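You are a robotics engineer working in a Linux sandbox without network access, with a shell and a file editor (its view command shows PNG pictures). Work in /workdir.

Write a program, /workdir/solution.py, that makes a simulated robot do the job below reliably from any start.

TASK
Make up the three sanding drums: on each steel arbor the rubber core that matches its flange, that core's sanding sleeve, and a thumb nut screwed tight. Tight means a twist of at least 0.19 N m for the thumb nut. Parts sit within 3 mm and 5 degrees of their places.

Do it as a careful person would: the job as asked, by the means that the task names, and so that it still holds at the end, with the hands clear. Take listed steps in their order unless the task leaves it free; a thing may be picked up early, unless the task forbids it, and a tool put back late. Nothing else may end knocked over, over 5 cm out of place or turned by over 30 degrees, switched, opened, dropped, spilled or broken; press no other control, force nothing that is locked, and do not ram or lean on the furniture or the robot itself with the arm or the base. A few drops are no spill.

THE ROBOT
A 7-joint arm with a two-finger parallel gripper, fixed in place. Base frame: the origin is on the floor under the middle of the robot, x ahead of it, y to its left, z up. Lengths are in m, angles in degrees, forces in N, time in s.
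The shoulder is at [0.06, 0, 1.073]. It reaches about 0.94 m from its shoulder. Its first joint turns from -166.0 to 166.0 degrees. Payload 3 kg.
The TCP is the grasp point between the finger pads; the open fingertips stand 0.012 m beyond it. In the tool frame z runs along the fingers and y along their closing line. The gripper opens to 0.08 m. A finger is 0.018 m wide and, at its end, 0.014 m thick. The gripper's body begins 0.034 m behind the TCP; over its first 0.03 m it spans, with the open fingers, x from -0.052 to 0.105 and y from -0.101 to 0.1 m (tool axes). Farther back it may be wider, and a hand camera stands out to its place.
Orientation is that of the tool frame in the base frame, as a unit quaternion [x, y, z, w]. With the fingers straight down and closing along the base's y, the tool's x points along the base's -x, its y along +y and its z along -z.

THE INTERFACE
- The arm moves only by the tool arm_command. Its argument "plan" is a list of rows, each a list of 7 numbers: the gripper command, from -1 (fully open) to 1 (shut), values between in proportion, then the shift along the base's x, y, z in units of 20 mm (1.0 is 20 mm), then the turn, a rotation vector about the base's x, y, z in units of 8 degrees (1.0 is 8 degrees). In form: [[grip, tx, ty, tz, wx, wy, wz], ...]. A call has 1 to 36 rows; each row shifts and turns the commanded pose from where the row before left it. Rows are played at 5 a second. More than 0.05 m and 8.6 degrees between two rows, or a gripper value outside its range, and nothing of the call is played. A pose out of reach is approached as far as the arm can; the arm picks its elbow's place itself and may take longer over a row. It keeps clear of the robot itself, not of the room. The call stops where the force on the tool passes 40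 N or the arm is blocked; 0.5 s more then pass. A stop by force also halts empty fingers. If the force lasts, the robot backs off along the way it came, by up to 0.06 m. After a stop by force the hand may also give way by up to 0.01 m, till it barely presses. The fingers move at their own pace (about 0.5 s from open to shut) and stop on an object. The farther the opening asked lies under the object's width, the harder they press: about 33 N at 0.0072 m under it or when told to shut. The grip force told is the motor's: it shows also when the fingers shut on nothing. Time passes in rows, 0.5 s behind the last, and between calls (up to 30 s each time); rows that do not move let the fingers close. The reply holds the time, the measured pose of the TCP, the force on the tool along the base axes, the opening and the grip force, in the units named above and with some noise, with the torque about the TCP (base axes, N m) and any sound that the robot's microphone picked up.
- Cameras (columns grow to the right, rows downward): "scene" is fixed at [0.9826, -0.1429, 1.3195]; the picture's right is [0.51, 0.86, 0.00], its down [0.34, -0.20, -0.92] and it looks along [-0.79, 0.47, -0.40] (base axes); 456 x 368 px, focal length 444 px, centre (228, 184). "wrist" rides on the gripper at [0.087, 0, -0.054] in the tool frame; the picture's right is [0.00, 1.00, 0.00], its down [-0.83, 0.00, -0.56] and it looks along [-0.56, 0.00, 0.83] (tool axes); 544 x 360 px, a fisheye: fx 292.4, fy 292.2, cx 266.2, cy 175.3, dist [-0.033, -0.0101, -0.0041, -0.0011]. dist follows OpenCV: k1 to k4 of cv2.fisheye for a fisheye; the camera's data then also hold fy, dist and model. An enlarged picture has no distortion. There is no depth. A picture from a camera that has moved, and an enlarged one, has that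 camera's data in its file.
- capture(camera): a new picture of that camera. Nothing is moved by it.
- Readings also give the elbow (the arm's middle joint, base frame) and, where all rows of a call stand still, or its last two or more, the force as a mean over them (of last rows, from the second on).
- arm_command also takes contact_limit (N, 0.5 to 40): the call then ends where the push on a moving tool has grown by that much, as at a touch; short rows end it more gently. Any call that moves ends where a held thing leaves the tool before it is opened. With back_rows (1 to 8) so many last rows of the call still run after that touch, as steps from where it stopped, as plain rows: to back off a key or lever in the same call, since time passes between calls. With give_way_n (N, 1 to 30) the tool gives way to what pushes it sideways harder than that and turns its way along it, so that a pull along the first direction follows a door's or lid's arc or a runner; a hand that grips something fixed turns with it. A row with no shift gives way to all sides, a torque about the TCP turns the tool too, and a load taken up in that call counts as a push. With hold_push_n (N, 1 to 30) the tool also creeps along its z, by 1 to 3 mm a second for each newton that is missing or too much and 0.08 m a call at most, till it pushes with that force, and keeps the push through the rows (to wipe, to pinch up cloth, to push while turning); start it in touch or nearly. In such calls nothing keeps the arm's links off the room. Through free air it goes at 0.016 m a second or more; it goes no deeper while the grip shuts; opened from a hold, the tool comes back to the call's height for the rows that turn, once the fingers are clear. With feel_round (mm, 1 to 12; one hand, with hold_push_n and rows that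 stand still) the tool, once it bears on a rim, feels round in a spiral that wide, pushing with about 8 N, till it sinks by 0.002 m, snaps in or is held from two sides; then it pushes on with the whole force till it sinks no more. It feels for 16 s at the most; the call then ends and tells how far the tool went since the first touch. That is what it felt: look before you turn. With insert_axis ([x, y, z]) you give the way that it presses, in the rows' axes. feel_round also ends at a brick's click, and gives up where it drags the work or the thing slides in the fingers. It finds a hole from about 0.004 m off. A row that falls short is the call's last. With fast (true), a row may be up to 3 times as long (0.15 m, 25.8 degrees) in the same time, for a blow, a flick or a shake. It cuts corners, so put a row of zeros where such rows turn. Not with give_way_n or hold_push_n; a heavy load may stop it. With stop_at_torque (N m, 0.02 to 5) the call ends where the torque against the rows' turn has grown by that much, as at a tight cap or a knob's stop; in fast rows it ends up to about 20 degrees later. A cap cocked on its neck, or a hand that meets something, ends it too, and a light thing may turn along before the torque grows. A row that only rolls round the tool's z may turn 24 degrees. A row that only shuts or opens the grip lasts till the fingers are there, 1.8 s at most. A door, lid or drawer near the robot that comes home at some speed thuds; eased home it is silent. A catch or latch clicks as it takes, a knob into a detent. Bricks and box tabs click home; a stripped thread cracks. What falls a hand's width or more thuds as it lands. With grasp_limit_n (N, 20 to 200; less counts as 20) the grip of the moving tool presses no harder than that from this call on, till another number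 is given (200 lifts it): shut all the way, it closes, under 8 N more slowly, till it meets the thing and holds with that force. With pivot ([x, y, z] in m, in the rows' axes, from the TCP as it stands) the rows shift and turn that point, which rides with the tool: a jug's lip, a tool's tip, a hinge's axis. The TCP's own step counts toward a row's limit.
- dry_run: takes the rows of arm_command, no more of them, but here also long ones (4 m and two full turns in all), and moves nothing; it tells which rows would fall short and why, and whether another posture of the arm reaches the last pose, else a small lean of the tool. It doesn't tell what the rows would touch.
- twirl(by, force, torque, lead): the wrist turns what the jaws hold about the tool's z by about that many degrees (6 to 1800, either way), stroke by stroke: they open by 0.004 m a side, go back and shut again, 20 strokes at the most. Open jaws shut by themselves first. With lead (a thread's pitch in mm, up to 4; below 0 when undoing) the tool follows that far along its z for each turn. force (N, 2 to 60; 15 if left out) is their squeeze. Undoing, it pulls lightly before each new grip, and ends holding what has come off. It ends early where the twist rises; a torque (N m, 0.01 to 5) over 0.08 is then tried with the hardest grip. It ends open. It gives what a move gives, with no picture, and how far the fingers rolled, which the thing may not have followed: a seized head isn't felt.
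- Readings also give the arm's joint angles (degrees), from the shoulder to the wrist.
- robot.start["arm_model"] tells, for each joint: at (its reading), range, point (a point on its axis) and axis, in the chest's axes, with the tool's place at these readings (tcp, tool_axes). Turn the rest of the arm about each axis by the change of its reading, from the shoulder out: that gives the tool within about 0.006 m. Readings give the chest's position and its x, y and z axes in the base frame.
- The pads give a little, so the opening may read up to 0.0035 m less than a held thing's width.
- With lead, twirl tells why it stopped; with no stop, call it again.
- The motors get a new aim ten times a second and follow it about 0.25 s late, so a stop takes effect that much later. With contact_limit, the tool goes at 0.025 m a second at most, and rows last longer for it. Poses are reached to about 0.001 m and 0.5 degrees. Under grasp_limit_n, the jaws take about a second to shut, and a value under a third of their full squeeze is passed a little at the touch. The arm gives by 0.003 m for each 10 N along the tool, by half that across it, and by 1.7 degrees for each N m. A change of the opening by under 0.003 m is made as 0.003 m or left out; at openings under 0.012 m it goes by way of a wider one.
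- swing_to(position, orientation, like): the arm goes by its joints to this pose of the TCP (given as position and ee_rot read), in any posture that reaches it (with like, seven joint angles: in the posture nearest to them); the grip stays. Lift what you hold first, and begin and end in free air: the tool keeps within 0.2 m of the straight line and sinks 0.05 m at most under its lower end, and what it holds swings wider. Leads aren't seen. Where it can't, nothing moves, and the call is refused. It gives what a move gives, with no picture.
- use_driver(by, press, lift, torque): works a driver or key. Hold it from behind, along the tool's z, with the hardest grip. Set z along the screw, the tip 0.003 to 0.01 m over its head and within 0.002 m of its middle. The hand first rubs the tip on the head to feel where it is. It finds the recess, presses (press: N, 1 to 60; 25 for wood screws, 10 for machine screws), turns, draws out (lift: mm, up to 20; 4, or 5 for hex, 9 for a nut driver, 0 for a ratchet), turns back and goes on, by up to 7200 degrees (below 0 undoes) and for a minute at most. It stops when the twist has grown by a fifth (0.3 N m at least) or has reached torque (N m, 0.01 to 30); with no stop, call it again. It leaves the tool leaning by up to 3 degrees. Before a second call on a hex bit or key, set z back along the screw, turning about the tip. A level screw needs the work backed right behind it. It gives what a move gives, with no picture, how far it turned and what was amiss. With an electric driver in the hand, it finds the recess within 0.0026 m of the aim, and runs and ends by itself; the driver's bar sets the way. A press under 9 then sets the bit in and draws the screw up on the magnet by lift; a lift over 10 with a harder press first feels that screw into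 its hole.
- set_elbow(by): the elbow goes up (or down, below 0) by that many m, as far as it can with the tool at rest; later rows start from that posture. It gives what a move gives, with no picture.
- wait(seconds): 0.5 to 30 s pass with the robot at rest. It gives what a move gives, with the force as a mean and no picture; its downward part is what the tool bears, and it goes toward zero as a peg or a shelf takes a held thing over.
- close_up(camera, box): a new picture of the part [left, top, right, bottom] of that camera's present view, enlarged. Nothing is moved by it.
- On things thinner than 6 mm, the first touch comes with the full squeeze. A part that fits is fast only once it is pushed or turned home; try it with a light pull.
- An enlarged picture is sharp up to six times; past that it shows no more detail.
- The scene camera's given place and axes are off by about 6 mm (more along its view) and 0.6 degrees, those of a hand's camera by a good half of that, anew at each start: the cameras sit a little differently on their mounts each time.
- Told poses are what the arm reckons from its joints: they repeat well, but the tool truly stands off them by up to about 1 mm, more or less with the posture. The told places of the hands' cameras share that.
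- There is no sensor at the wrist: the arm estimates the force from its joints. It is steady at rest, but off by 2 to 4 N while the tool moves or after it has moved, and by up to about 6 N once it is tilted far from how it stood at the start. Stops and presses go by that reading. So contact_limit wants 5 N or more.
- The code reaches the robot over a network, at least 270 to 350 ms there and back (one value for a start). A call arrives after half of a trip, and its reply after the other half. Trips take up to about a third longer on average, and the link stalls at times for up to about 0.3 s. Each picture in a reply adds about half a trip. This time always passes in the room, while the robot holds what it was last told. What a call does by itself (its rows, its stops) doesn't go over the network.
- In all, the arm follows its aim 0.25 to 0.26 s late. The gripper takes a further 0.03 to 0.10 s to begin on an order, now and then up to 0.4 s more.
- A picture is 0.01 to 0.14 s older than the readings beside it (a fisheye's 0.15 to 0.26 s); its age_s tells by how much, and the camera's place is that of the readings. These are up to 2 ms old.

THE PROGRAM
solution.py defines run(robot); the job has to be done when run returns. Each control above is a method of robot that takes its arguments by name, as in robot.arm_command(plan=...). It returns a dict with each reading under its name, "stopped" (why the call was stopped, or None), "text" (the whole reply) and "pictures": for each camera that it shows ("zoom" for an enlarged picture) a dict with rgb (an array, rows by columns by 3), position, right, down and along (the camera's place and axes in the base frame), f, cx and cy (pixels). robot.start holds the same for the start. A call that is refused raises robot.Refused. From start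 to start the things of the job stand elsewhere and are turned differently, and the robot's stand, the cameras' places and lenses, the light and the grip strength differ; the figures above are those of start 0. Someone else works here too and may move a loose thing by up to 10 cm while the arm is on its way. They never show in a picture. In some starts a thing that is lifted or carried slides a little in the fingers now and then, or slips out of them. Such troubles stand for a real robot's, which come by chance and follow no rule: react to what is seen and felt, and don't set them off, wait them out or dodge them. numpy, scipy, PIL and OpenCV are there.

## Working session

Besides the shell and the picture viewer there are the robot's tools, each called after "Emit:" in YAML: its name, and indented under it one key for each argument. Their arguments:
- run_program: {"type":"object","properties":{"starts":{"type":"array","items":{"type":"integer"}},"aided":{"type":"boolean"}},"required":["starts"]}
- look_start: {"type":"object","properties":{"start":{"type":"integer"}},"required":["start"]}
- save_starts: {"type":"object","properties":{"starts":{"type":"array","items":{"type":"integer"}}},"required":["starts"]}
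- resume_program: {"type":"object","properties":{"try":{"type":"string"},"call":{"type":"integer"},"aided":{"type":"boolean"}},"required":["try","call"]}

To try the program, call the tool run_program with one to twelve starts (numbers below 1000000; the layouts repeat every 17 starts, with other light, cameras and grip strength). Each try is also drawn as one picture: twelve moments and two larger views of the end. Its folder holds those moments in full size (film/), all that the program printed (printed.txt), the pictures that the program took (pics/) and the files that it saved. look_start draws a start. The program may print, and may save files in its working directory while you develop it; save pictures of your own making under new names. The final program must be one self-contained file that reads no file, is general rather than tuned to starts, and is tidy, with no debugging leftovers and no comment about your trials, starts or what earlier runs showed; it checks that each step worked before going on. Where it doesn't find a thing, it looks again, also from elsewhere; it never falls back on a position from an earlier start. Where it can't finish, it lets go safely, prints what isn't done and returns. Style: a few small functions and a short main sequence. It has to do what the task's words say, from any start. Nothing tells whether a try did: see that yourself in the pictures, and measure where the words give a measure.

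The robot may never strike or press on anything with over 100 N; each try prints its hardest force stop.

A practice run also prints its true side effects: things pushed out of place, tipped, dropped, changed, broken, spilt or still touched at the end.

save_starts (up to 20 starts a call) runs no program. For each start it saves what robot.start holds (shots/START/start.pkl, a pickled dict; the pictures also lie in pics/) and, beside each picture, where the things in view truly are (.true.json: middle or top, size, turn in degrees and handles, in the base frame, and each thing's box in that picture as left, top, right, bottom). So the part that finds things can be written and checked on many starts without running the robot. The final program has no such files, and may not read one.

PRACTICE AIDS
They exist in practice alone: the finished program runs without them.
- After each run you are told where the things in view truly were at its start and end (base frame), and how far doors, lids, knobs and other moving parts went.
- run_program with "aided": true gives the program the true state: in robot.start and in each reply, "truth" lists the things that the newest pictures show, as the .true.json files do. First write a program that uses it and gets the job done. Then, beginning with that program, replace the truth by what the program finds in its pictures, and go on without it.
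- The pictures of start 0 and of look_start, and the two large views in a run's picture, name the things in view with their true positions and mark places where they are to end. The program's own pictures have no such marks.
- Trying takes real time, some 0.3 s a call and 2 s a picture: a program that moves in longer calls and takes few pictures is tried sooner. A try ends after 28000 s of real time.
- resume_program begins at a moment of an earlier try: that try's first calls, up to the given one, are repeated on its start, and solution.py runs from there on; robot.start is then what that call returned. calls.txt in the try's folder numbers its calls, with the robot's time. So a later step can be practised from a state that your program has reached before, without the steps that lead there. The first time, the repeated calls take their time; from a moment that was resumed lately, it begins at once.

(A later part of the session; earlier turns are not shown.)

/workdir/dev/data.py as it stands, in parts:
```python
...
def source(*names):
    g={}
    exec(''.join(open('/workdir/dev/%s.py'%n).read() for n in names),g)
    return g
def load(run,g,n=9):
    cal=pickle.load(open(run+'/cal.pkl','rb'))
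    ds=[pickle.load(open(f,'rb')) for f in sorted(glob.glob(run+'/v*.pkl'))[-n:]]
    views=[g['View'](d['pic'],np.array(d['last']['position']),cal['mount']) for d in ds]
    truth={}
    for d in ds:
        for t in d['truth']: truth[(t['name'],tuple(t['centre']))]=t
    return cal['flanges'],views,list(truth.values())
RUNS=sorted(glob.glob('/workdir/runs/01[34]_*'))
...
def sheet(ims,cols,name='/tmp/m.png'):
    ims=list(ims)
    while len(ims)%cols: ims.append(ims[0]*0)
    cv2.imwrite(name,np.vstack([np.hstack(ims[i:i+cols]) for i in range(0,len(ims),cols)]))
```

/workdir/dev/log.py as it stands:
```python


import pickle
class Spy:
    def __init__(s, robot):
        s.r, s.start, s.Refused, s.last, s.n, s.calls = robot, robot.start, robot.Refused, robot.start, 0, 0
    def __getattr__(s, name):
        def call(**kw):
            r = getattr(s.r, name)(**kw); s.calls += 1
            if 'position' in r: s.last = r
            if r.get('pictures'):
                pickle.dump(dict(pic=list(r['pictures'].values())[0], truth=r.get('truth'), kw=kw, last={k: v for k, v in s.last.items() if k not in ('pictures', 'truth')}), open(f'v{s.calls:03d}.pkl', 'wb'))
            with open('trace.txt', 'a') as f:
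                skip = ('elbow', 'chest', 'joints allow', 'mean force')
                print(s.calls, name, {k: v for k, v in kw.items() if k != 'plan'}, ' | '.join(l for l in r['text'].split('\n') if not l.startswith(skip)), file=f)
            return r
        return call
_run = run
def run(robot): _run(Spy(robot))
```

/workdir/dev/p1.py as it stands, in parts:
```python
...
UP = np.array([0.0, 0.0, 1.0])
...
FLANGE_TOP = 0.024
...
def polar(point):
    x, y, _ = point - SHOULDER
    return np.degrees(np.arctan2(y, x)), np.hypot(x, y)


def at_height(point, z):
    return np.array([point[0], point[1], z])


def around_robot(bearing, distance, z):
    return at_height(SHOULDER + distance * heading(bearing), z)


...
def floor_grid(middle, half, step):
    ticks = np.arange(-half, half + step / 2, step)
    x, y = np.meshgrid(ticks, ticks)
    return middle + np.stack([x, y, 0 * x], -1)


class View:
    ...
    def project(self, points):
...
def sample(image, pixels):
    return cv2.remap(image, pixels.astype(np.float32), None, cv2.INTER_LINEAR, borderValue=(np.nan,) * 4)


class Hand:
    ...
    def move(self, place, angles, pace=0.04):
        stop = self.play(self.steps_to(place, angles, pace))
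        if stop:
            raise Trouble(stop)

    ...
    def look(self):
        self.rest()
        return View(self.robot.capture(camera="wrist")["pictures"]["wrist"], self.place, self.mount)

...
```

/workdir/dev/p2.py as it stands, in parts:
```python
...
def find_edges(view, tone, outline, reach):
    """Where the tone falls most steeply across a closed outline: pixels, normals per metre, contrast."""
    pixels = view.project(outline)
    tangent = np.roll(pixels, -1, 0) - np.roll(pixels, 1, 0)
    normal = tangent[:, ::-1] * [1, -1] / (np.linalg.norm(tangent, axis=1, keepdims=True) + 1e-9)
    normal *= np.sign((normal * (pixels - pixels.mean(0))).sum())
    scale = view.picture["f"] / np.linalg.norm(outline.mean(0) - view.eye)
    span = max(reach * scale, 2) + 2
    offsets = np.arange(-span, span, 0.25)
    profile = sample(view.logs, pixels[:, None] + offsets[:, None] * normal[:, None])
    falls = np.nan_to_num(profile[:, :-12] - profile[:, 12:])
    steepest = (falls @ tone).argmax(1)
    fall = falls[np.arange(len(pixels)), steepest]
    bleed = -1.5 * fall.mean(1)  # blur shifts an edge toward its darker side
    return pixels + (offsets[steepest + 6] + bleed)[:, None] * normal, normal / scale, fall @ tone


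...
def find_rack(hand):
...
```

View /tmp/m.png

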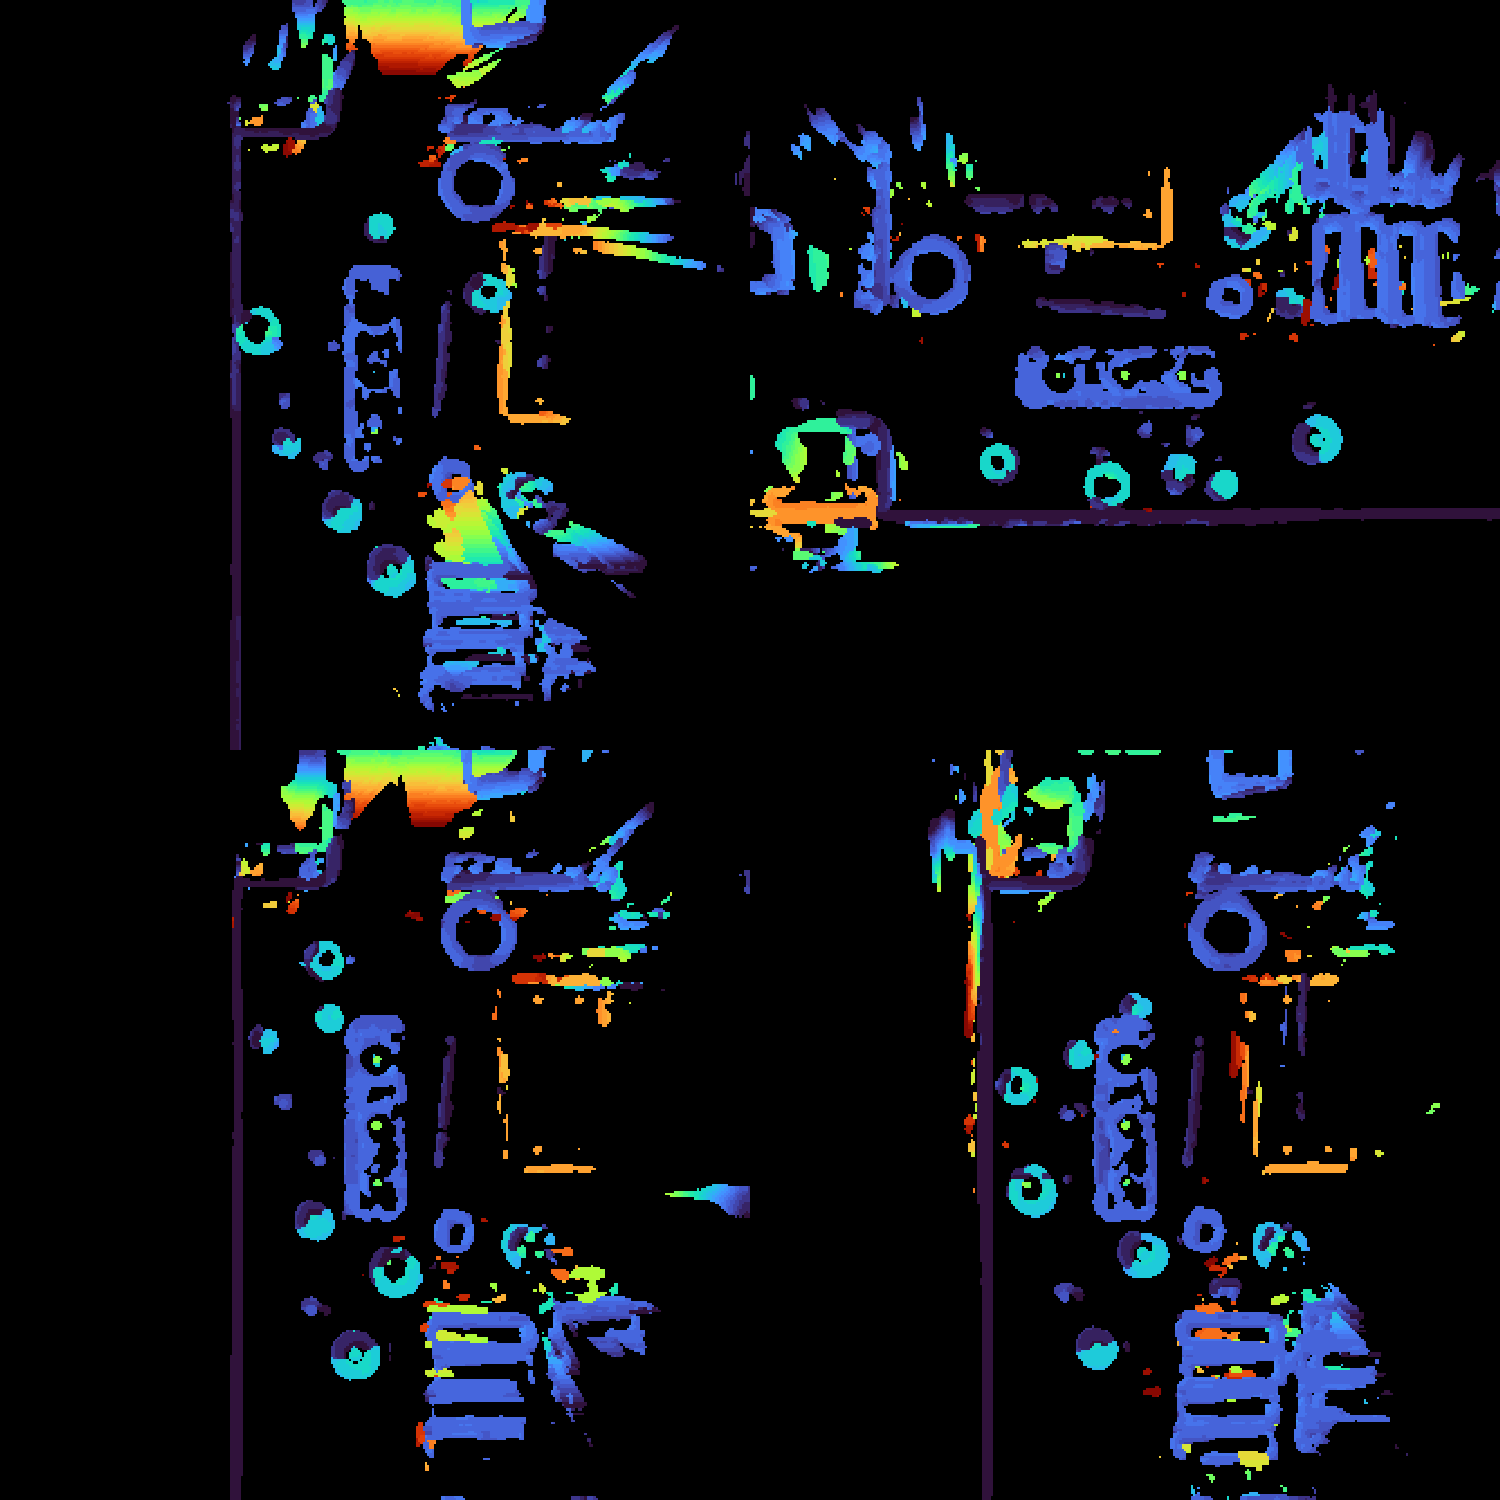

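```bash
cd /workdir && sed -i 's/bleed = -1.5 \* fall.mean(1)/bleed = -fall.mean(1)/' dev/p2.py && cat > dev/r1.py <<'E'


def survey(hand, middle):
    """Pictures from three arcs over the rack; the outer arc looks back toward the robot."""
    bearing, distance = polar(middle)
    distance = np.clip(distance, 0.44, 0.62)
    bearings, views = bearing + np.degrees(np.linspace(-0.3, 0.3, 5) / distance), []
    for out, yaw, lean in ((0.09, 165, 25), (0.05, 0, 10), (-0.1, 0, 10)):
        for bearing in bearings:
            hand.move(around_robot(bearing, distance + out, middle[2] + 0.3), (bearing + yaw, lean))
            views.append(hand.look())
        bearings = bearings[::-1]
    return views

def run(robot):
    hand = Hand(robot)
    flanges = find_rack(hand)
    pickle.dump(dict(flanges=flanges, mount=hand.mount), open('cal.pkl', 'wb'))
    hand.move(at_height(hand.place, 1.16), hand.angles)
    survey(hand, flanges[1] - FLANGE_TOP * UP)
E
cat dev/p1.py dev/p2.py dev/r1.py dev/log.py > solution.py; sed -i '/print("rack"/d' solution.py dev/p2.py
```

```text
(no output)
```

Emit:
run_program:
  starts: [1,2,3,4,6,7,9,11,12,13,16]
  aided: true

```text
start 1: the program ran to its end; ended at 103 s after 75 calls; force stops 0; side effects: none; picture: runs/015_start1/film.png
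truly, at the start (base frame, m): small drum core middle [0.608, -0.038, 0.885], turned -123.0 degrees; small sanding sleeve middle [0.684, 0.0, 0.884], turned -174.0 degrees; medium drum core middle [0.576, 0.307, 0.885], turned -69.0 degrees; medium sanding sleeve middle [0.524, 0.201, 0.884], turned 105.0 degrees; large drum core middle [0.446, 0.31, 0.885], turned 112.0 degrees; large sanding sleeve middle [0.467, 0.109, 0.884], turned 38.0 degrees; thumb nut middle [0.662, 0.14, 0.868], turned -110.0 degrees; thumb nut middle [0.505, 0.467, 0.868], turned -157.0 degrees; thumb nut middle [0.489, 0.011, 0.868], turned -173.0 degrees; vice jaw middle [0.434, -0.25, 0.93], slid to 0.0 (shut 0.0, open 0.08); vice screw bar middle [0.359, -0.25, 0.906], turned to 0.0 degrees (shut 0.0, open 200.0); open wax tin middle [0.75, -0.1, 0.871], turned -90.0 degrees
truly, at the end (base frame, m): small drum core middle [0.608, -0.038, 0.885], turned -123.0 degrees; small sanding sleeve middle [0.684, 0.0, 0.884], turned -174.0 degrees; medium drum core middle [0.576, 0.307, 0.885], turned -69.0 degrees; medium sanding sleeve middle [0.524, 0.201, 0.884], turned 105.0 degrees; large drum core middle [0.446, 0.31, 0.885], turned 112.0 degrees; large sanding sleeve middle [0.467, 0.109, 0.884], turned 38.0 degrees; thumb nut middle [0.662, 0.14, 0.868], turned -110.0 degrees; thumb nut middle [0.505, 0.467, 0.868], turned -157.0 degrees; thumb nut middle [0.489, 0.011, 0.868], turned -173.0 degrees; pine offcut middle [0.72, 0.3, 0.87], turned -80.0 degrees
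truly, parts that move: vice jaw slides from 0 (shut) to 80 (open) mm: 0 at the start, 0 to 0 on the way, 0 at the end; vice screw bar turns from 0 (shut) to 200 (open) degrees: 0 at the start, 0 to 0 on the way, 0 at the end; sanding disc turns from 0 (shut) to 360 (open) degrees: 0 at the start, 0 to 0 on the way, 0 at the end; sander switch turns from -10 (shut) to 10 (open) degrees: -10 at the start, -10 to -10 on the way, -10 at the end
measured 0.82 [[614.1, 234.6, 884.2], [614.0, 157.6, 884.2], [614.1, 69.5, 884.2]] [0.07701102 0.08804515]

start 2: the program ran to its end; ended at 103 s after 78 calls; force stops 0; side effects: none; picture: runs/015_start2/film.png
truly, at the start (base frame, m): small drum core middle [0.568, 0.156, 0.885], turned 180.0 degrees; small sanding sleeve middle [0.545, 0.306, 0.884], turned -29.0 degrees; medium drum core middle [0.692, 0.563, 0.885], turned -32.0 degrees; medium sanding sleeve middle [0.637, 0.141, 0.884], turned 117.0 degrees; large drum core middle [0.598, 0.24, 0.885], turned 178.0 degrees; large sanding sleeve middle [0.548, 0.509, 0.884], turned -15.0 degrees; thumb nut middle [0.618, 0.3, 0.868], turned -105.0 degrees; thumb nut middle [0.508, 0.226, 0.868], turned -177.0 degrees; thumb nut middle [0.5, 0.109, 0.868], turned 13.0 degrees
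truly, at the end (base frame, m): small drum core middle [0.568, 0.156, 0.885], turned 180.0 degrees; small sanding sleeve middle [0.545, 0.306, 0.884], turned -29.0 degrees; medium drum core middle [0.692, 0.563, 0.885], turned -32.0 degrees; medium sanding sleeve middle [0.637, 0.141, 0.884], turned 117.0 degrees; large drum core middle [0.598, 0.24, 0.885], turned 178.0 degrees; large sanding sleeve middle [0.548, 0.509, 0.884], turned -15.0 degrees; thumb nut middle [0.618, 0.3, 0.868], turned -105.0 degrees; thumb nut middle [0.508, 0.226, 0.868], turned -177.0 degrees; thumb nut middle [0.5, 0.109, 0.868], turned 13.0 degrees
truly, parts that move: sanding disc turns from 0 (shut) to 360 (open) degrees: 0 at the start, 0 to 0 on the way, 0 at the end; vice jaw slides from 0 (shut) to 80 (open) mm: 0 at the start, 0 to 0 on the way, 0 at the end; sander switch turns from -10 (shut) to 10 (open) degrees: -10 at the start, -10 to -10 on the way, -10 at the end; vice screw bar turns from 0 (shut) to 200 (open) degrees: 0 at the start, 0 to 0 on the way, 0 at the end
measured 0.86 [[664.3, 384.7, 883.7], [664.3, 307.7, 883.7], [664.2, 219.6, 883.7]] [0.07709507 0.08802752]

start 3: the program ran to its end; ended at 102 s after 75 calls; force stops 0; side effects: none; picture: runs/015_start3/film.png
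truly, at the start (base frame, m): small drum core middle [0.491, 0.379, 0.885], turned -165.0 degrees; small sanding sleeve middle [0.702, -0.001, 0.884], turned -72.0 degrees; medium drum core middle [0.54, 0.448, 0.885], turned 123.0 degrees; medium sanding sleeve middle [0.527, -0.048, 0.884], turned 80.0 degrees; large drum core middle [0.574, 0.336, 0.885], turned -74.0 degrees; large sanding sleeve middle [0.486, 0.127, 0.884], turned -143.0 degrees; thumb nut middle [0.612, 0.232, 0.868], turned 90.0 degrees; thumb nut middle [0.404, 0.397, 0.868], turned -1.0 degrees; thumb nut middle [0.424, 0.04, 0.868], turned -77.0 degrees; vice jaw middle [0.384, -0.25, 0.93], slid to 0.0 (shut 0.0, open 0.08); vice screw bar middle [0.309, -0.25, 0.906], turned to 0.0 degrees (shut 0.0, open 200.0); open wax tin middle [0.7, -0.1, 0.871], turned -90.0 degrees
truly, at the end (base frame, m): small drum core middle [0.491, 0.379, 0.885], turned -165.0 degrees; small sanding sleeve middle [0.702, -0.001, 0.884], turned -72.0 degrees; medium drum core middle [0.54, 0.448, 0.885], turned 123.0 degrees; medium sanding sleeve middle [0.527, -0.048, 0.884], turned 80.0 degrees; large drum core middle [0.574, 0.336, 0.885], turned -74.0 degrees; large sanding sleeve middle [0.486, 0.127, 0.884], turned -143.0 degrees; thumb nut middle [0.612, 0.232, 0.868], turned 90.0 degrees; thumb nut middle [0.404, 0.397, 0.868], turned -1.0 degrees; thumb nut middle [0.424, 0.04, 0.868], turned -77.0 degrees; pine offcut middle [0.67, 0.3, 0.87], turned -80.0 degrees
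truly, parts that move: vice jaw slides from 0 (shut) to 80 (open) mm: 0 at the start, 0 to 0 on the way, 0 at the end; vice screw bar turns from 0 (shut) to 200 (open) degrees: 0 at the start, 0 to 0 on the way, 0 at the end; sanding disc turns from 0 (shut) to 360 (open) degrees: 0 at the start, 0 to 0 on the way, 0 at the end; sander switch turns from -10 (shut) to 10 (open) degrees: -10 at the start, -10 to -10 on the way, -10 at the end
measured 0.83 [[563.9, 235.5, 884.2], [563.9, 158.5, 884.2], [564.0, 70.3, 884.2]] [0.0769497  0.08823304]

start 4: the program ran to its end; ended at 97 s after 75 calls; force stops 0; side effects: none; picture: runs/015_start4/film.png
truly, at the start (base frame, m): small drum core middle [0.539, 0.336, 0.885], turned 18.0 degrees; small sanding sleeve middle [0.461, 0.2, 0.884], turned -115.0 degrees; medium drum core middle [0.586, 0.566, 0.885], turned -95.0 degrees; medium sanding sleeve middle [0.554, 0.105, 0.884], turned 42.0 degrees; large drum core middle [0.529, 0.426, 0.885], turned 57.0 degrees; large sanding sleeve middle [0.552, 0.254, 0.884], turned -93.0 degrees; thumb nut middle [0.62, 0.464, 0.868], turned -40.0 degrees; thumb nut middle [0.478, 0.279, 0.868], turned -152.0 degrees; thumb nut middle [0.467, 0.033, 0.868], turned 11.0 degrees
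truly, at the end (base frame, m): small drum core middle [0.539, 0.336, 0.885], turned 18.0 degrees; small sanding sleeve middle [0.461, 0.2, 0.884], turned -115.0 degrees; medium drum core middle [0.586, 0.566, 0.885], turned -95.0 degrees; medium sanding sleeve middle [0.554, 0.105, 0.884], turned 42.0 degrees; large drum core middle [0.529, 0.426, 0.885], turned 57.0 degrees; large sanding sleeve middle [0.552, 0.254, 0.884], turned -93.0 degrees; thumb nut middle [0.62, 0.464, 0.868], turned -40.0 degrees; thumb nut middle [0.478, 0.279, 0.868], turned -152.0 degrees; thumb nut middle [0.467, 0.033, 0.868], turned 11.0 degrees
truly, parts that move: vice jaw slides from 0 (shut) to 80 (open) mm: 0 at the start, 0 to 0 on the way, 0 at the end; vice screw bar turns from 0 (shut) to 200 (open) degrees: 0 at the start, 0 to 0 on the way, 0 at the end; sanding disc turns from 0 (shut) to 360 (open) degrees: 0 at the start, 0 to 0 on the way, 0 at the end; sander switch turns from -10 (shut) to 10 (open) degrees: -10 at the start, -10 to -10 on the way, -10 at the end
measured 0.83 [[614.2, 334.9, 883.6], [614.2, 257.9, 883.6], [614.2, 170.0, 883.6]] [0.07700499 0.08787531]

start 6: the program ran to its end; ended at 102 s after 75 calls; force stops 0; side effects: none; picture: runs/015_start6/film.png
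truly, at the start (base frame, m): small drum core middle [0.543, -0.004, 0.885], turned 13.0 degrees; small sanding sleeve middle [0.465, -0.01, 0.884], turned -19.0 degrees; medium drum core middle [0.46, 0.455, 0.885], turned -139.0 degrees; medium sanding sleeve middle [0.387, -0.055, 0.884], turned -86.0 degrees; large drum core middle [0.417, 0.251, 0.885], turned -94.0 degrees; large sanding sleeve middle [0.443, 0.105, 0.884], turned 136.0 degrees; thumb nut middle [0.546, 0.372, 0.868], turned -44.0 degrees; thumb nut middle [0.474, 0.332, 0.868], turned -37.0 degrees; thumb nut middle [0.383, 0.006, 0.868], turned -30.0 degrees; pine offcut middle [0.62, 0.3, 0.87], turned -80.0 degrees; rough spacer block middle [0.655, 0.435, 0.87], turned 2.0 degrees
truly, at the end (base frame, m): small drum core middle [0.543, -0.004, 0.885], turned 13.0 degrees; small sanding sleeve middle [0.465, -0.01, 0.884], turned -19.0 degrees; medium drum core middle [0.46, 0.455, 0.885], turned -139.0 degrees; medium sanding sleeve middle [0.387, -0.055, 0.884], turned -86.0 degrees; large drum core middle [0.417, 0.251, 0.885], turned -94.0 degrees; large sanding sleeve middle [0.443, 0.105, 0.884], turned 136.0 degrees; thumb nut middle [0.546, 0.372, 0.868], turned -44.0 degrees; thumb nut middle [0.474, 0.332, 0.868], turned -37.0 degrees; thumb nut middle [0.383, 0.006, 0.868], turned -30.0 degrees; pine offcut middle [0.62, 0.3, 0.87], turned -80.0 degrees
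truly, parts that move: sanding disc turns from 0 (shut) to 360 (open) degrees: 0 at the start, 0 to 0 on the way, 0 at the end; sander switch turns from -10 (shut) to 10 (open) degrees: -10 at the start, -10 to -10 on the way, -10 at the end; vice jaw slides from 0 (shut) to 80 (open) mm: 0 at the start, 0 to 0 on the way, 0 at the end; vice screw bar turns from 0 (shut) to 200 (open) degrees: 0 at the start, 0 to 0 on the way, 0 at the end
measured 0.82 [[514.0, 234.6, 883.1], [513.9, 157.4, 883.1], [513.9, 69.6, 883.1]] [0.0772404  0.08774993]

start 7: the program ran to its end; ended at 101 s after 75 calls; force stops 0; side effects: none; picture: runs/015_start7/film.png
truly, at the start (base frame, m): small drum core middle [0.33, -0.713, 0.885], turned -154.0 degrees; small sanding sleeve middle [0.239, -0.469, 0.884], turned -52.0 degrees; medium drum core middle [0.18, -0.484, 0.885], turned -86.0 degrees; medium sanding sleeve middle [-0.062, -0.499, 0.884], turned 104.0 degrees; large drum core middle [0.363, -0.528, 0.885], turned -68.0 degrees; large sanding sleeve middle [0.084, -0.469, 0.884], turned -155.0 degrees; thumb nut middle [0.205, -0.537, 0.868], turned 6.0 degrees; thumb nut middle [0.138, -0.546, 0.868], turned 70.0 degrees; thumb nut middle [0.015, -0.768, 0.868], turned 15.0 degrees; vice jaw middle [-0.3, -0.433, 0.93], slid to 0.0 (shut 0.0, open 0.08); vice screw bar middle [-0.3, -0.359, 0.906], turned to 0.0 degrees (shut 0.0, open 200.0)
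truly, at the end (base frame, m): small drum core middle [0.33, -0.713, 0.885], turned -154.0 degrees; small sanding sleeve middle [0.239, -0.469, 0.884], turned -52.0 degrees; medium drum core middle [0.18, -0.484, 0.885], turned -86.0 degrees; medium sanding sleeve middle [-0.062, -0.499, 0.884], turned 104.0 degrees; large drum core middle [0.363, -0.528, 0.885], turned -68.0 degrees; large sanding sleeve middle [0.084, -0.469, 0.884], turned -155.0 degrees; thumb nut middle [0.205, -0.537, 0.868], turned 6.0 degrees; thumb nut middle [0.138, -0.546, 0.868], turned 70.0 degrees; thumb nut middle [0.015, -0.768, 0.868], turned 15.0 degrees; pine offcut middle [0.25, -0.72, 0.87], turned -170.0 degrees; rough spacer block middle [0.385, -0.755, 0.87], turned -88.0 degrees; rough spacer block middle [0.435, -0.759, 0.87], turned -92.0 degrees
truly, parts that move: vice jaw slides from 0 (shut) to 80 (open) mm: 0 at the start, 0 to 0 on the way, 0 at the end; vice screw bar turns from 0 (shut) to 200 (open) degrees: 0 at the start, 0 to 0 on the way, 0 at the end; sanding disc turns from 0 (shut) to 360 (open) degrees: 0 at the start, 0 to 0 on the way, 0 at the end; sander switch turns from -10 (shut) to 10 (open) degrees: -10 at the start, -10 to -10 on the way, -10 at the end
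measured 0.82 [[184.7, -613.8, 884.1], [107.8, -613.7, 884.1], [19.8, -613.7, 884.1]] [0.07699499 0.08796983]

start 9: the program ran to its end; ended at 102 s after 75 calls; force stops 0; side effects: none; picture: runs/015_start9/film.png
truly, at the start (base frame, m): small drum core middle [0.32, 0.302, 0.885], turned -161.0 degrees; small sanding sleeve middle [0.393, 0.284, 0.884], turned 145.0 degrees; medium drum core middle [0.45, 0.55, 0.885], turned -1.0 degrees; medium sanding sleeve middle [0.467, 0.053, 0.884], turned 75.0 degrees; large drum core middle [0.355, 0.379, 0.885], turned 71.0 degrees; large sanding sleeve middle [0.336, 0.125, 0.884], turned 112.0 degrees; thumb nut middle [0.513, 0.417, 0.868], turned 96.0 degrees; thumb nut middle [0.384, 0.207, 0.868], turned -154.0 degrees; thumb nut middle [0.405, 0.101, 0.868], turned -107.0 degrees; pine offcut middle [0.57, 0.4, 0.87], turned -80.0 degrees; pencil middle [0.555, 0.23, 0.864], turned -85.0 degrees; dowel pin middle [0.658, 0.427, 0.894], turned -90.0 degrees; rough spacer block middle [0.605, 0.535, 0.87], turned 2.0 degrees; dowel pin middle [0.67, 0.406, 0.894], turned -90.0 degrees; dowel pin middle [0.682, 0.427, 0.894], turned -90.0 degrees; dowel tin middle [0.67, 0.42, 0.88], turned -90.0 degrees
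truly, at the end (base frame, m): small drum core middle [0.32, 0.302, 0.885], turned -161.0 degrees; small sanding sleeve middle [0.393, 0.284, 0.884], turned 145.0 degrees; medium drum core middle [0.45, 0.55, 0.885], turned -1.0 degrees; medium sanding sleeve middle [0.467, 0.053, 0.884], turned 75.0 degrees; large drum core middle [0.355, 0.379, 0.885], turned 71.0 degrees; large sanding sleeve middle [0.336, 0.125, 0.884], turned 112.0 degrees; thumb nut middle [0.513, 0.417, 0.868], turned 96.0 degrees; thumb nut middle [0.384, 0.207, 0.868], turned -154.0 degrees; thumb nut middle [0.405, 0.101, 0.868], turned -107.0 degrees
truly, parts that move: sanding disc turns from 0 (shut) to 360 (open) degrees: 0 at the start, 0 to 0 on the way, 0 at the end; vice jaw slides from 0 (shut) to 80 (open) mm: 0 at the start, 0 to 0 on the way, 0 at the end; sander switch turns from -10 (shut) to 10 (open) degrees: -10 at the start, -10 to -10 on the way, -10 at the end; vice screw bar turns from 0 (shut) to 200 (open) degrees: 0 at the start, 0 to 0 on the way, 0 at the end
measured 0.81 [[463.8, 335.3, 883.4], [463.8, 258.3, 883.4], [463.8, 170.3, 883.4]] [0.07704931 0.0880139 ]

start 11: the program ran to its end; ended at 103 s after 75 calls; force stops 0; side effects: none; picture: runs/015_start11/film.png
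truly, at the start (base frame, m): small drum core middle [0.627, -0.049, 0.885], turned 57.0 degrees; small sanding sleeve middle [0.553, 0.014, 0.884], turned 13.0 degrees; medium drum core middle [0.576, 0.405, 0.885], turned 168.0 degrees; medium sanding sleeve middle [0.471, 0.056, 0.884], turned 170.0 degrees; large drum core middle [0.637, 0.279, 0.885], turned 124.0 degrees; large sanding sleeve middle [0.489, 0.195, 0.884], turned -178.0 degrees; thumb nut middle [0.533, 0.336, 0.868], turned 26.0 degrees; thumb nut middle [0.744, 0.327, 0.868], turned -157.0 degrees; thumb nut middle [0.538, 0.094, 0.868], turned -65.0 degrees; pencil middle [0.705, 0.08, 0.864], turned -85.0 degrees; vice jaw middle [0.434, -0.3, 0.93], slid to 0.0 (shut 0.0, open 0.08); open wax tin middle [0.75, -0.15, 0.871], turned -90.0 degrees; pine offcut middle [0.72, 0.25, 0.87], turned -80.0 degrees; vice screw bar middle [0.359, -0.3, 0.906], turned to 0.0 degrees (shut 0.0, open 200.0); sanding disc middle [0.926, 0.04, 0.99], turned to 0.0 degrees (shut 0.0, open 360.0)
truly, at the end (base frame, m): small drum core middle [0.627, -0.049, 0.885], turned 57.0 degrees; small sanding sleeve middle [0.553, 0.014, 0.884], turned 13.0 degrees; medium drum core middle [0.576, 0.405, 0.885], turned 168.0 degrees; medium sanding sleeve middle [0.471, 0.056, 0.884], turned 170.0 degrees; large drum core middle [0.637, 0.279, 0.885], turned 124.0 degrees; large sanding sleeve middle [0.489, 0.195, 0.884], turned -178.0 degrees; thumb nut middle [0.533, 0.336, 0.868], turned 26.0 degrees; thumb nut middle [0.744, 0.327, 0.868], turned -157.0 degrees; thumb nut middle [0.538, 0.094, 0.868], turned -65.0 degrees; pine offcut middle [0.72, 0.25, 0.87], turned -80.0 degrees
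truly, parts that move: vice jaw slides from 0 (shut) to 80 (open) mm: 0 at the start, 0 to 0 on the way, 0 at the end; vice screw bar turns from 0 (shut) to 200 (open) degrees: 0 at the start, 0 to 0 on the way, 0 at the end; sanding disc turns from 0 (shut) to 360 (open) degrees: 0 at the start, 0 to 0 on the way, 0 at the end; sander switch turns from -10 (shut) to 10 (open) degrees: -10 at the start, -10 to -10 on the way, -10 at the end
measured 0.83 [[614.0, 184.6, 884.4], [613.9, 107.7, 884.4], [613.9, 19.7, 884.4]] [0.07688597 0.08797441]

start 12: the program ran to its end; ended at 96 s after 75 calls; force stops 0; side effects: none; picture: runs/015_start12/film.png
truly, at the start (base frame, m): small drum core middle [0.264, 0.35, 0.885], turned -79.0 degrees; small sanding sleeve middle [0.447, 0.291, 0.884], turned -138.0 degrees; medium drum core middle [0.206, 0.667, 0.885], turned 47.0 degrees; medium sanding sleeve middle [0.354, 0.234, 0.884], turned -148.0 degrees; large drum core middle [0.209, 0.493, 0.885], turned -96.0 degrees; large sanding sleeve middle [0.13, 0.612, 0.884], turned 81.0 degrees; thumb nut middle [0.39, 0.341, 0.868], turned -34.0 degrees; thumb nut middle [0.023, 0.631, 0.868], turned 158.0 degrees; thumb nut middle [0.349, 0.371, 0.868], turned -50.0 degrees
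truly, at the end (base frame, m): small drum core middle [0.264, 0.35, 0.885], turned -79.0 degrees; small sanding sleeve middle [0.447, 0.291, 0.884], turned -138.0 degrees; medium drum core middle [0.206, 0.667, 0.885], turned 47.0 degrees; medium sanding sleeve middle [0.354, 0.234, 0.884], turned -148.0 degrees; large drum core middle [0.209, 0.493, 0.885], turned -96.0 degrees; large sanding sleeve middle [0.13, 0.612, 0.884], turned 81.0 degrees; thumb nut middle [0.39, 0.341, 0.868], turned -34.0 degrees; thumb nut middle [0.023, 0.631, 0.868], turned 158.0 degrees; thumb nut middle [0.349, 0.371, 0.868], turned -50.0 degrees; pine offcut middle [0.297, 0.651, 0.87], turned -35.0 degrees
truly, parts that move: sanding disc turns from 0 (shut) to 360 (open) degrees: 0 at the start, 0 to 0 on the way, 0 at the end; vice jaw slides from 0 (shut) to 80 (open) mm: 0 at the start, 0 to 0 on the way, 0 at the end; sander switch turns from -10 (shut) to 10 (open) degrees: -10 at the start, -10 to -10 on the way, -10 at the end; vice screw bar turns from 0 (shut) to 200 (open) degrees: 0 at the start, 0 to 0 on the way, 0 at the end
measured 0.83 [[267.8, 529.7, 883.8], [322.2, 475.3, 883.8], [384.5, 413.0, 883.8]] [0.07702892 0.08809218]

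start 13: the program ran to its end; ended at 97 s after 75 calls; force stops 0; side effects: none; picture: runs/015_start13/film.png
truly, at the start (base frame, m): small drum core middle [0.547, 0.347, 0.885], turned 35.0 degrees; small sanding sleeve middle [0.67, 0.059, 0.884], turned 45.0 degrees; medium drum core middle [0.621, 0.441, 0.885], turned -54.0 degrees; medium sanding sleeve middle [0.812, 0.147, 0.884], turned -64.0 degrees; large drum core middle [0.688, 0.519, 0.885], turned 180.0 degrees; large sanding sleeve middle [0.508, 0.199, 0.884], turned 135.0 degrees; thumb nut middle [0.597, 0.378, 0.868], turned 8.0 degrees; thumb nut middle [0.544, 0.296, 0.868], turned -66.0 degrees; thumb nut middle [0.607, 0.219, 0.868], turned 165.0 degrees; vice jaw middle [0.484, -0.15, 0.93], slid to 0.0 (shut 0.0, open 0.08); vice screw bar middle [0.409, -0.15, 0.906], turned to 0.0 degrees (shut 0.0, open 200.0); open wax tin middle [0.8, 0.0, 0.871], turned -90.0 degrees
truly, at the end (base frame, m): small drum core middle [0.547, 0.347, 0.885], turned 35.0 degrees; small sanding sleeve middle [0.67, 0.059, 0.884], turned 45.0 degrees; medium drum core middle [0.621, 0.441, 0.885], turned -54.0 degrees; medium sanding sleeve middle [0.812, 0.147, 0.884], turned -64.0 degrees; large drum core middle [0.688, 0.519, 0.885], turned 180.0 degrees; large sanding sleeve middle [0.508, 0.199, 0.884], turned 135.0 degrees; thumb nut middle [0.597, 0.378, 0.868], turned 8.0 degrees; thumb nut middle [0.544, 0.296, 0.868], turned -66.0 degrees; thumb nut middle [0.607, 0.219, 0.868], turned 165.0 degrees
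truly, parts that move: vice jaw slides from 0 (shut) to 80 (open) mm: 0 at the start, 0 to 0 on the way, 0 at the end; vice screw bar turns from 0 (shut) to 200 (open) degrees: 0 at the start, 0 to 0 on the way, 0 at the end; sanding disc turns from 0 (shut) to 360 (open) degrees: 0 at the start, 0 to 0 on the way, 0 at the end; sander switch turns from -10 (shut) to 10 (open) degrees: -10 at the start, -10 to -10 on the way, -10 at the end
measured 0.79 [[664.2, 334.6, 883.4], [664.1, 257.4, 883.4], [663.9, 169.4, 883.4]] [0.07719594 0.08797095]

start 16: the program ran to its end; ended at 96 s after 75 calls; force stops 0; side effects: none; picture: runs/015_start16/film.png
truly, at the start (base frame, m): small drum core middle [0.478, 0.356, 0.885], turned -173.0 degrees; small sanding sleeve middle [0.631, -0.002, 0.884], turned 90.0 degrees; medium drum core middle [0.641, 0.425, 0.885], turned -74.0 degrees; medium sanding sleeve middle [0.486, -0.005, 0.884], turned 37.0 degrees; large drum core middle [0.535, 0.427, 0.885], turned -129.0 degrees; large sanding sleeve middle [0.482, 0.138, 0.884], turned -179.0 degrees; thumb nut middle [0.56, 0.25, 0.868], turned 90.0 degrees; thumb nut middle [0.436, 0.216, 0.868], turned -144.0 degrees; thumb nut middle [0.552, 0.093, 0.868], turned -166.0 degrees
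truly, at the end (base frame, m): small drum core middle [0.478, 0.356, 0.885], turned -173.0 degrees; small sanding sleeve middle [0.631, -0.002, 0.884], turned 90.0 degrees; medium drum core middle [0.641, 0.425, 0.885], turned -74.0 degrees; medium sanding sleeve middle [0.486, -0.005, 0.884], turned 37.0 degrees; large drum core middle [0.535, 0.427, 0.885], turned -129.0 degrees; large sanding sleeve middle [0.482, 0.138, 0.884], turned -179.0 degrees; thumb nut middle [0.56, 0.25, 0.868], turned 90.0 degrees; thumb nut middle [0.436, 0.216, 0.868], turned -144.0 degrees; thumb nut middle [0.552, 0.093, 0.868], turned -166.0 degrees; pine offcut middle [0.72, 0.35, 0.87], turned -80.0 degrees
truly, parts that move: sanding disc turns from 0 (shut) to 360 (open) degrees: 0 at the start, 0 to 0 on the way, 0 at the end; vice jaw slides from 0 (shut) to 80 (open) mm: 0 at the start, 0 to 0 on the way, 0 at the end; sander switch turns from -10 (shut) to 10 (open) degrees: -10 at the start, -10 to -10 on the way, -10 at the end; vice screw bar turns from 0 (shut) to 200 (open) degrees: 0 at the start, 0 to 0 on the way, 0 at the end
measured 0.83 [[614.2, 284.9, 883.7], [614.0, 207.9, 883.7], [613.9, 119.9, 883.7]] [0.07701424 0.08799089]
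```

```bash
cd /workdir && sed -i 's/n=9/n=15/; s/01\[34\]_/015_/' dev/data.py && cat > dev/p4.py <<'E'


def agreement(views, grid):
    """How well the fine detail of the views matches, were it lying at the grid's points."""
    total = power = count = 0
    for view in views:
        flat = sample(view.logs[..., 0], view.project(grid))
        detail = flat - cv2.GaussianBlur(flat, (5, 5), 0)
        count += np.isfinite(detail)
        detail = np.nan_to_num(detail)
        detail /= np.sqrt(cv2.GaussianBlur(detail ** 2, (7, 7), 0) + 0.012 ** 2)
        total, power = total + detail, power + detail ** 2
    return cv2.GaussianBlur((total ** 2 - power) / (count * (count - 1) + 6), (0, 0), 1.5)


def relief(views, middle):
    """Points on the edges of whatever stands on the bench."""
    grid, heights = floor_grid(middle, 0.52, STEP), np.arange(0, 0.17, 0.004)
    scores = np.array([agreement(views, grid + height * UP) for height in heights])
    likely = (scores == ndimage.maximum_filter1d(scores, 9, axis=0)) & (scores > 0.2)
    levels, rows, columns = np.nonzero(likely)
    points, scores, votes = grid[rows, columns] + np.outer(heights[levels], UP), scores[likely], 0
    for view in views:
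        best = np.zeros(view.logs.shape[:2])
        pixels = tuple(np.clip(view.project(points)[:, ::-1], 0, np.subtract(best.shape, 1)).astype(int).T)
        np.maximum.at(best, pixels, scores)
        votes += np.isfinite(view.logs[pixels][:, 0]) * np.sign(scores - 0.75 * ndimage.maximum_filter(best, 3)[pixels])
    return points[votes > 1]
E
cat > /tmp/c.py <<'E'
import sys,time; sys.path.insert(0,'/workdir/dev')
from data import *
g=source('p1','p2','p3','p4'); globals().update(g)
ims=[]
for r in [RUNS[i] for i in (1,2,3,5,9,10)]:
    fl,views,truth=load(r,g)
    t=time.time()
    P=relief(views,fl[1]-0.024*UP)
    print(r,time.time()-t,len(P))
    H=np.zeros((350,350)); ij=np.round((P-fl[1]+0.52)/STEP).astype(int); np.maximum.at(H,(ij[:,1],ij[:,0]),P[:,2])
    im=cv2.applyColorMap(np.uint8(np.clip((H-0.86)/0.17,0,1)*255),cv2.COLORMAP_TURBO)*(H>0.3)[...,None]
    ims.append(cv2.resize(np.uint8(im),(560,560),interpolation=cv2.INTER_NEAREST))
sheet(ims,3)
E
python /tmp/c.py
```

```text
/workdir/runs/015_start11 5.4560277462005615 11310
/workdir/runs/015_start12 4.066272974014282 11667
/workdir/runs/015_start13 3.5969512462615967 11023
/workdir/runs/015_start2 4.257886648178101 9466
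/workdir/runs/015_start7 3.3381705284118652 11399
/workdir/runs/015_start9 3.9847493171691895 9788
```

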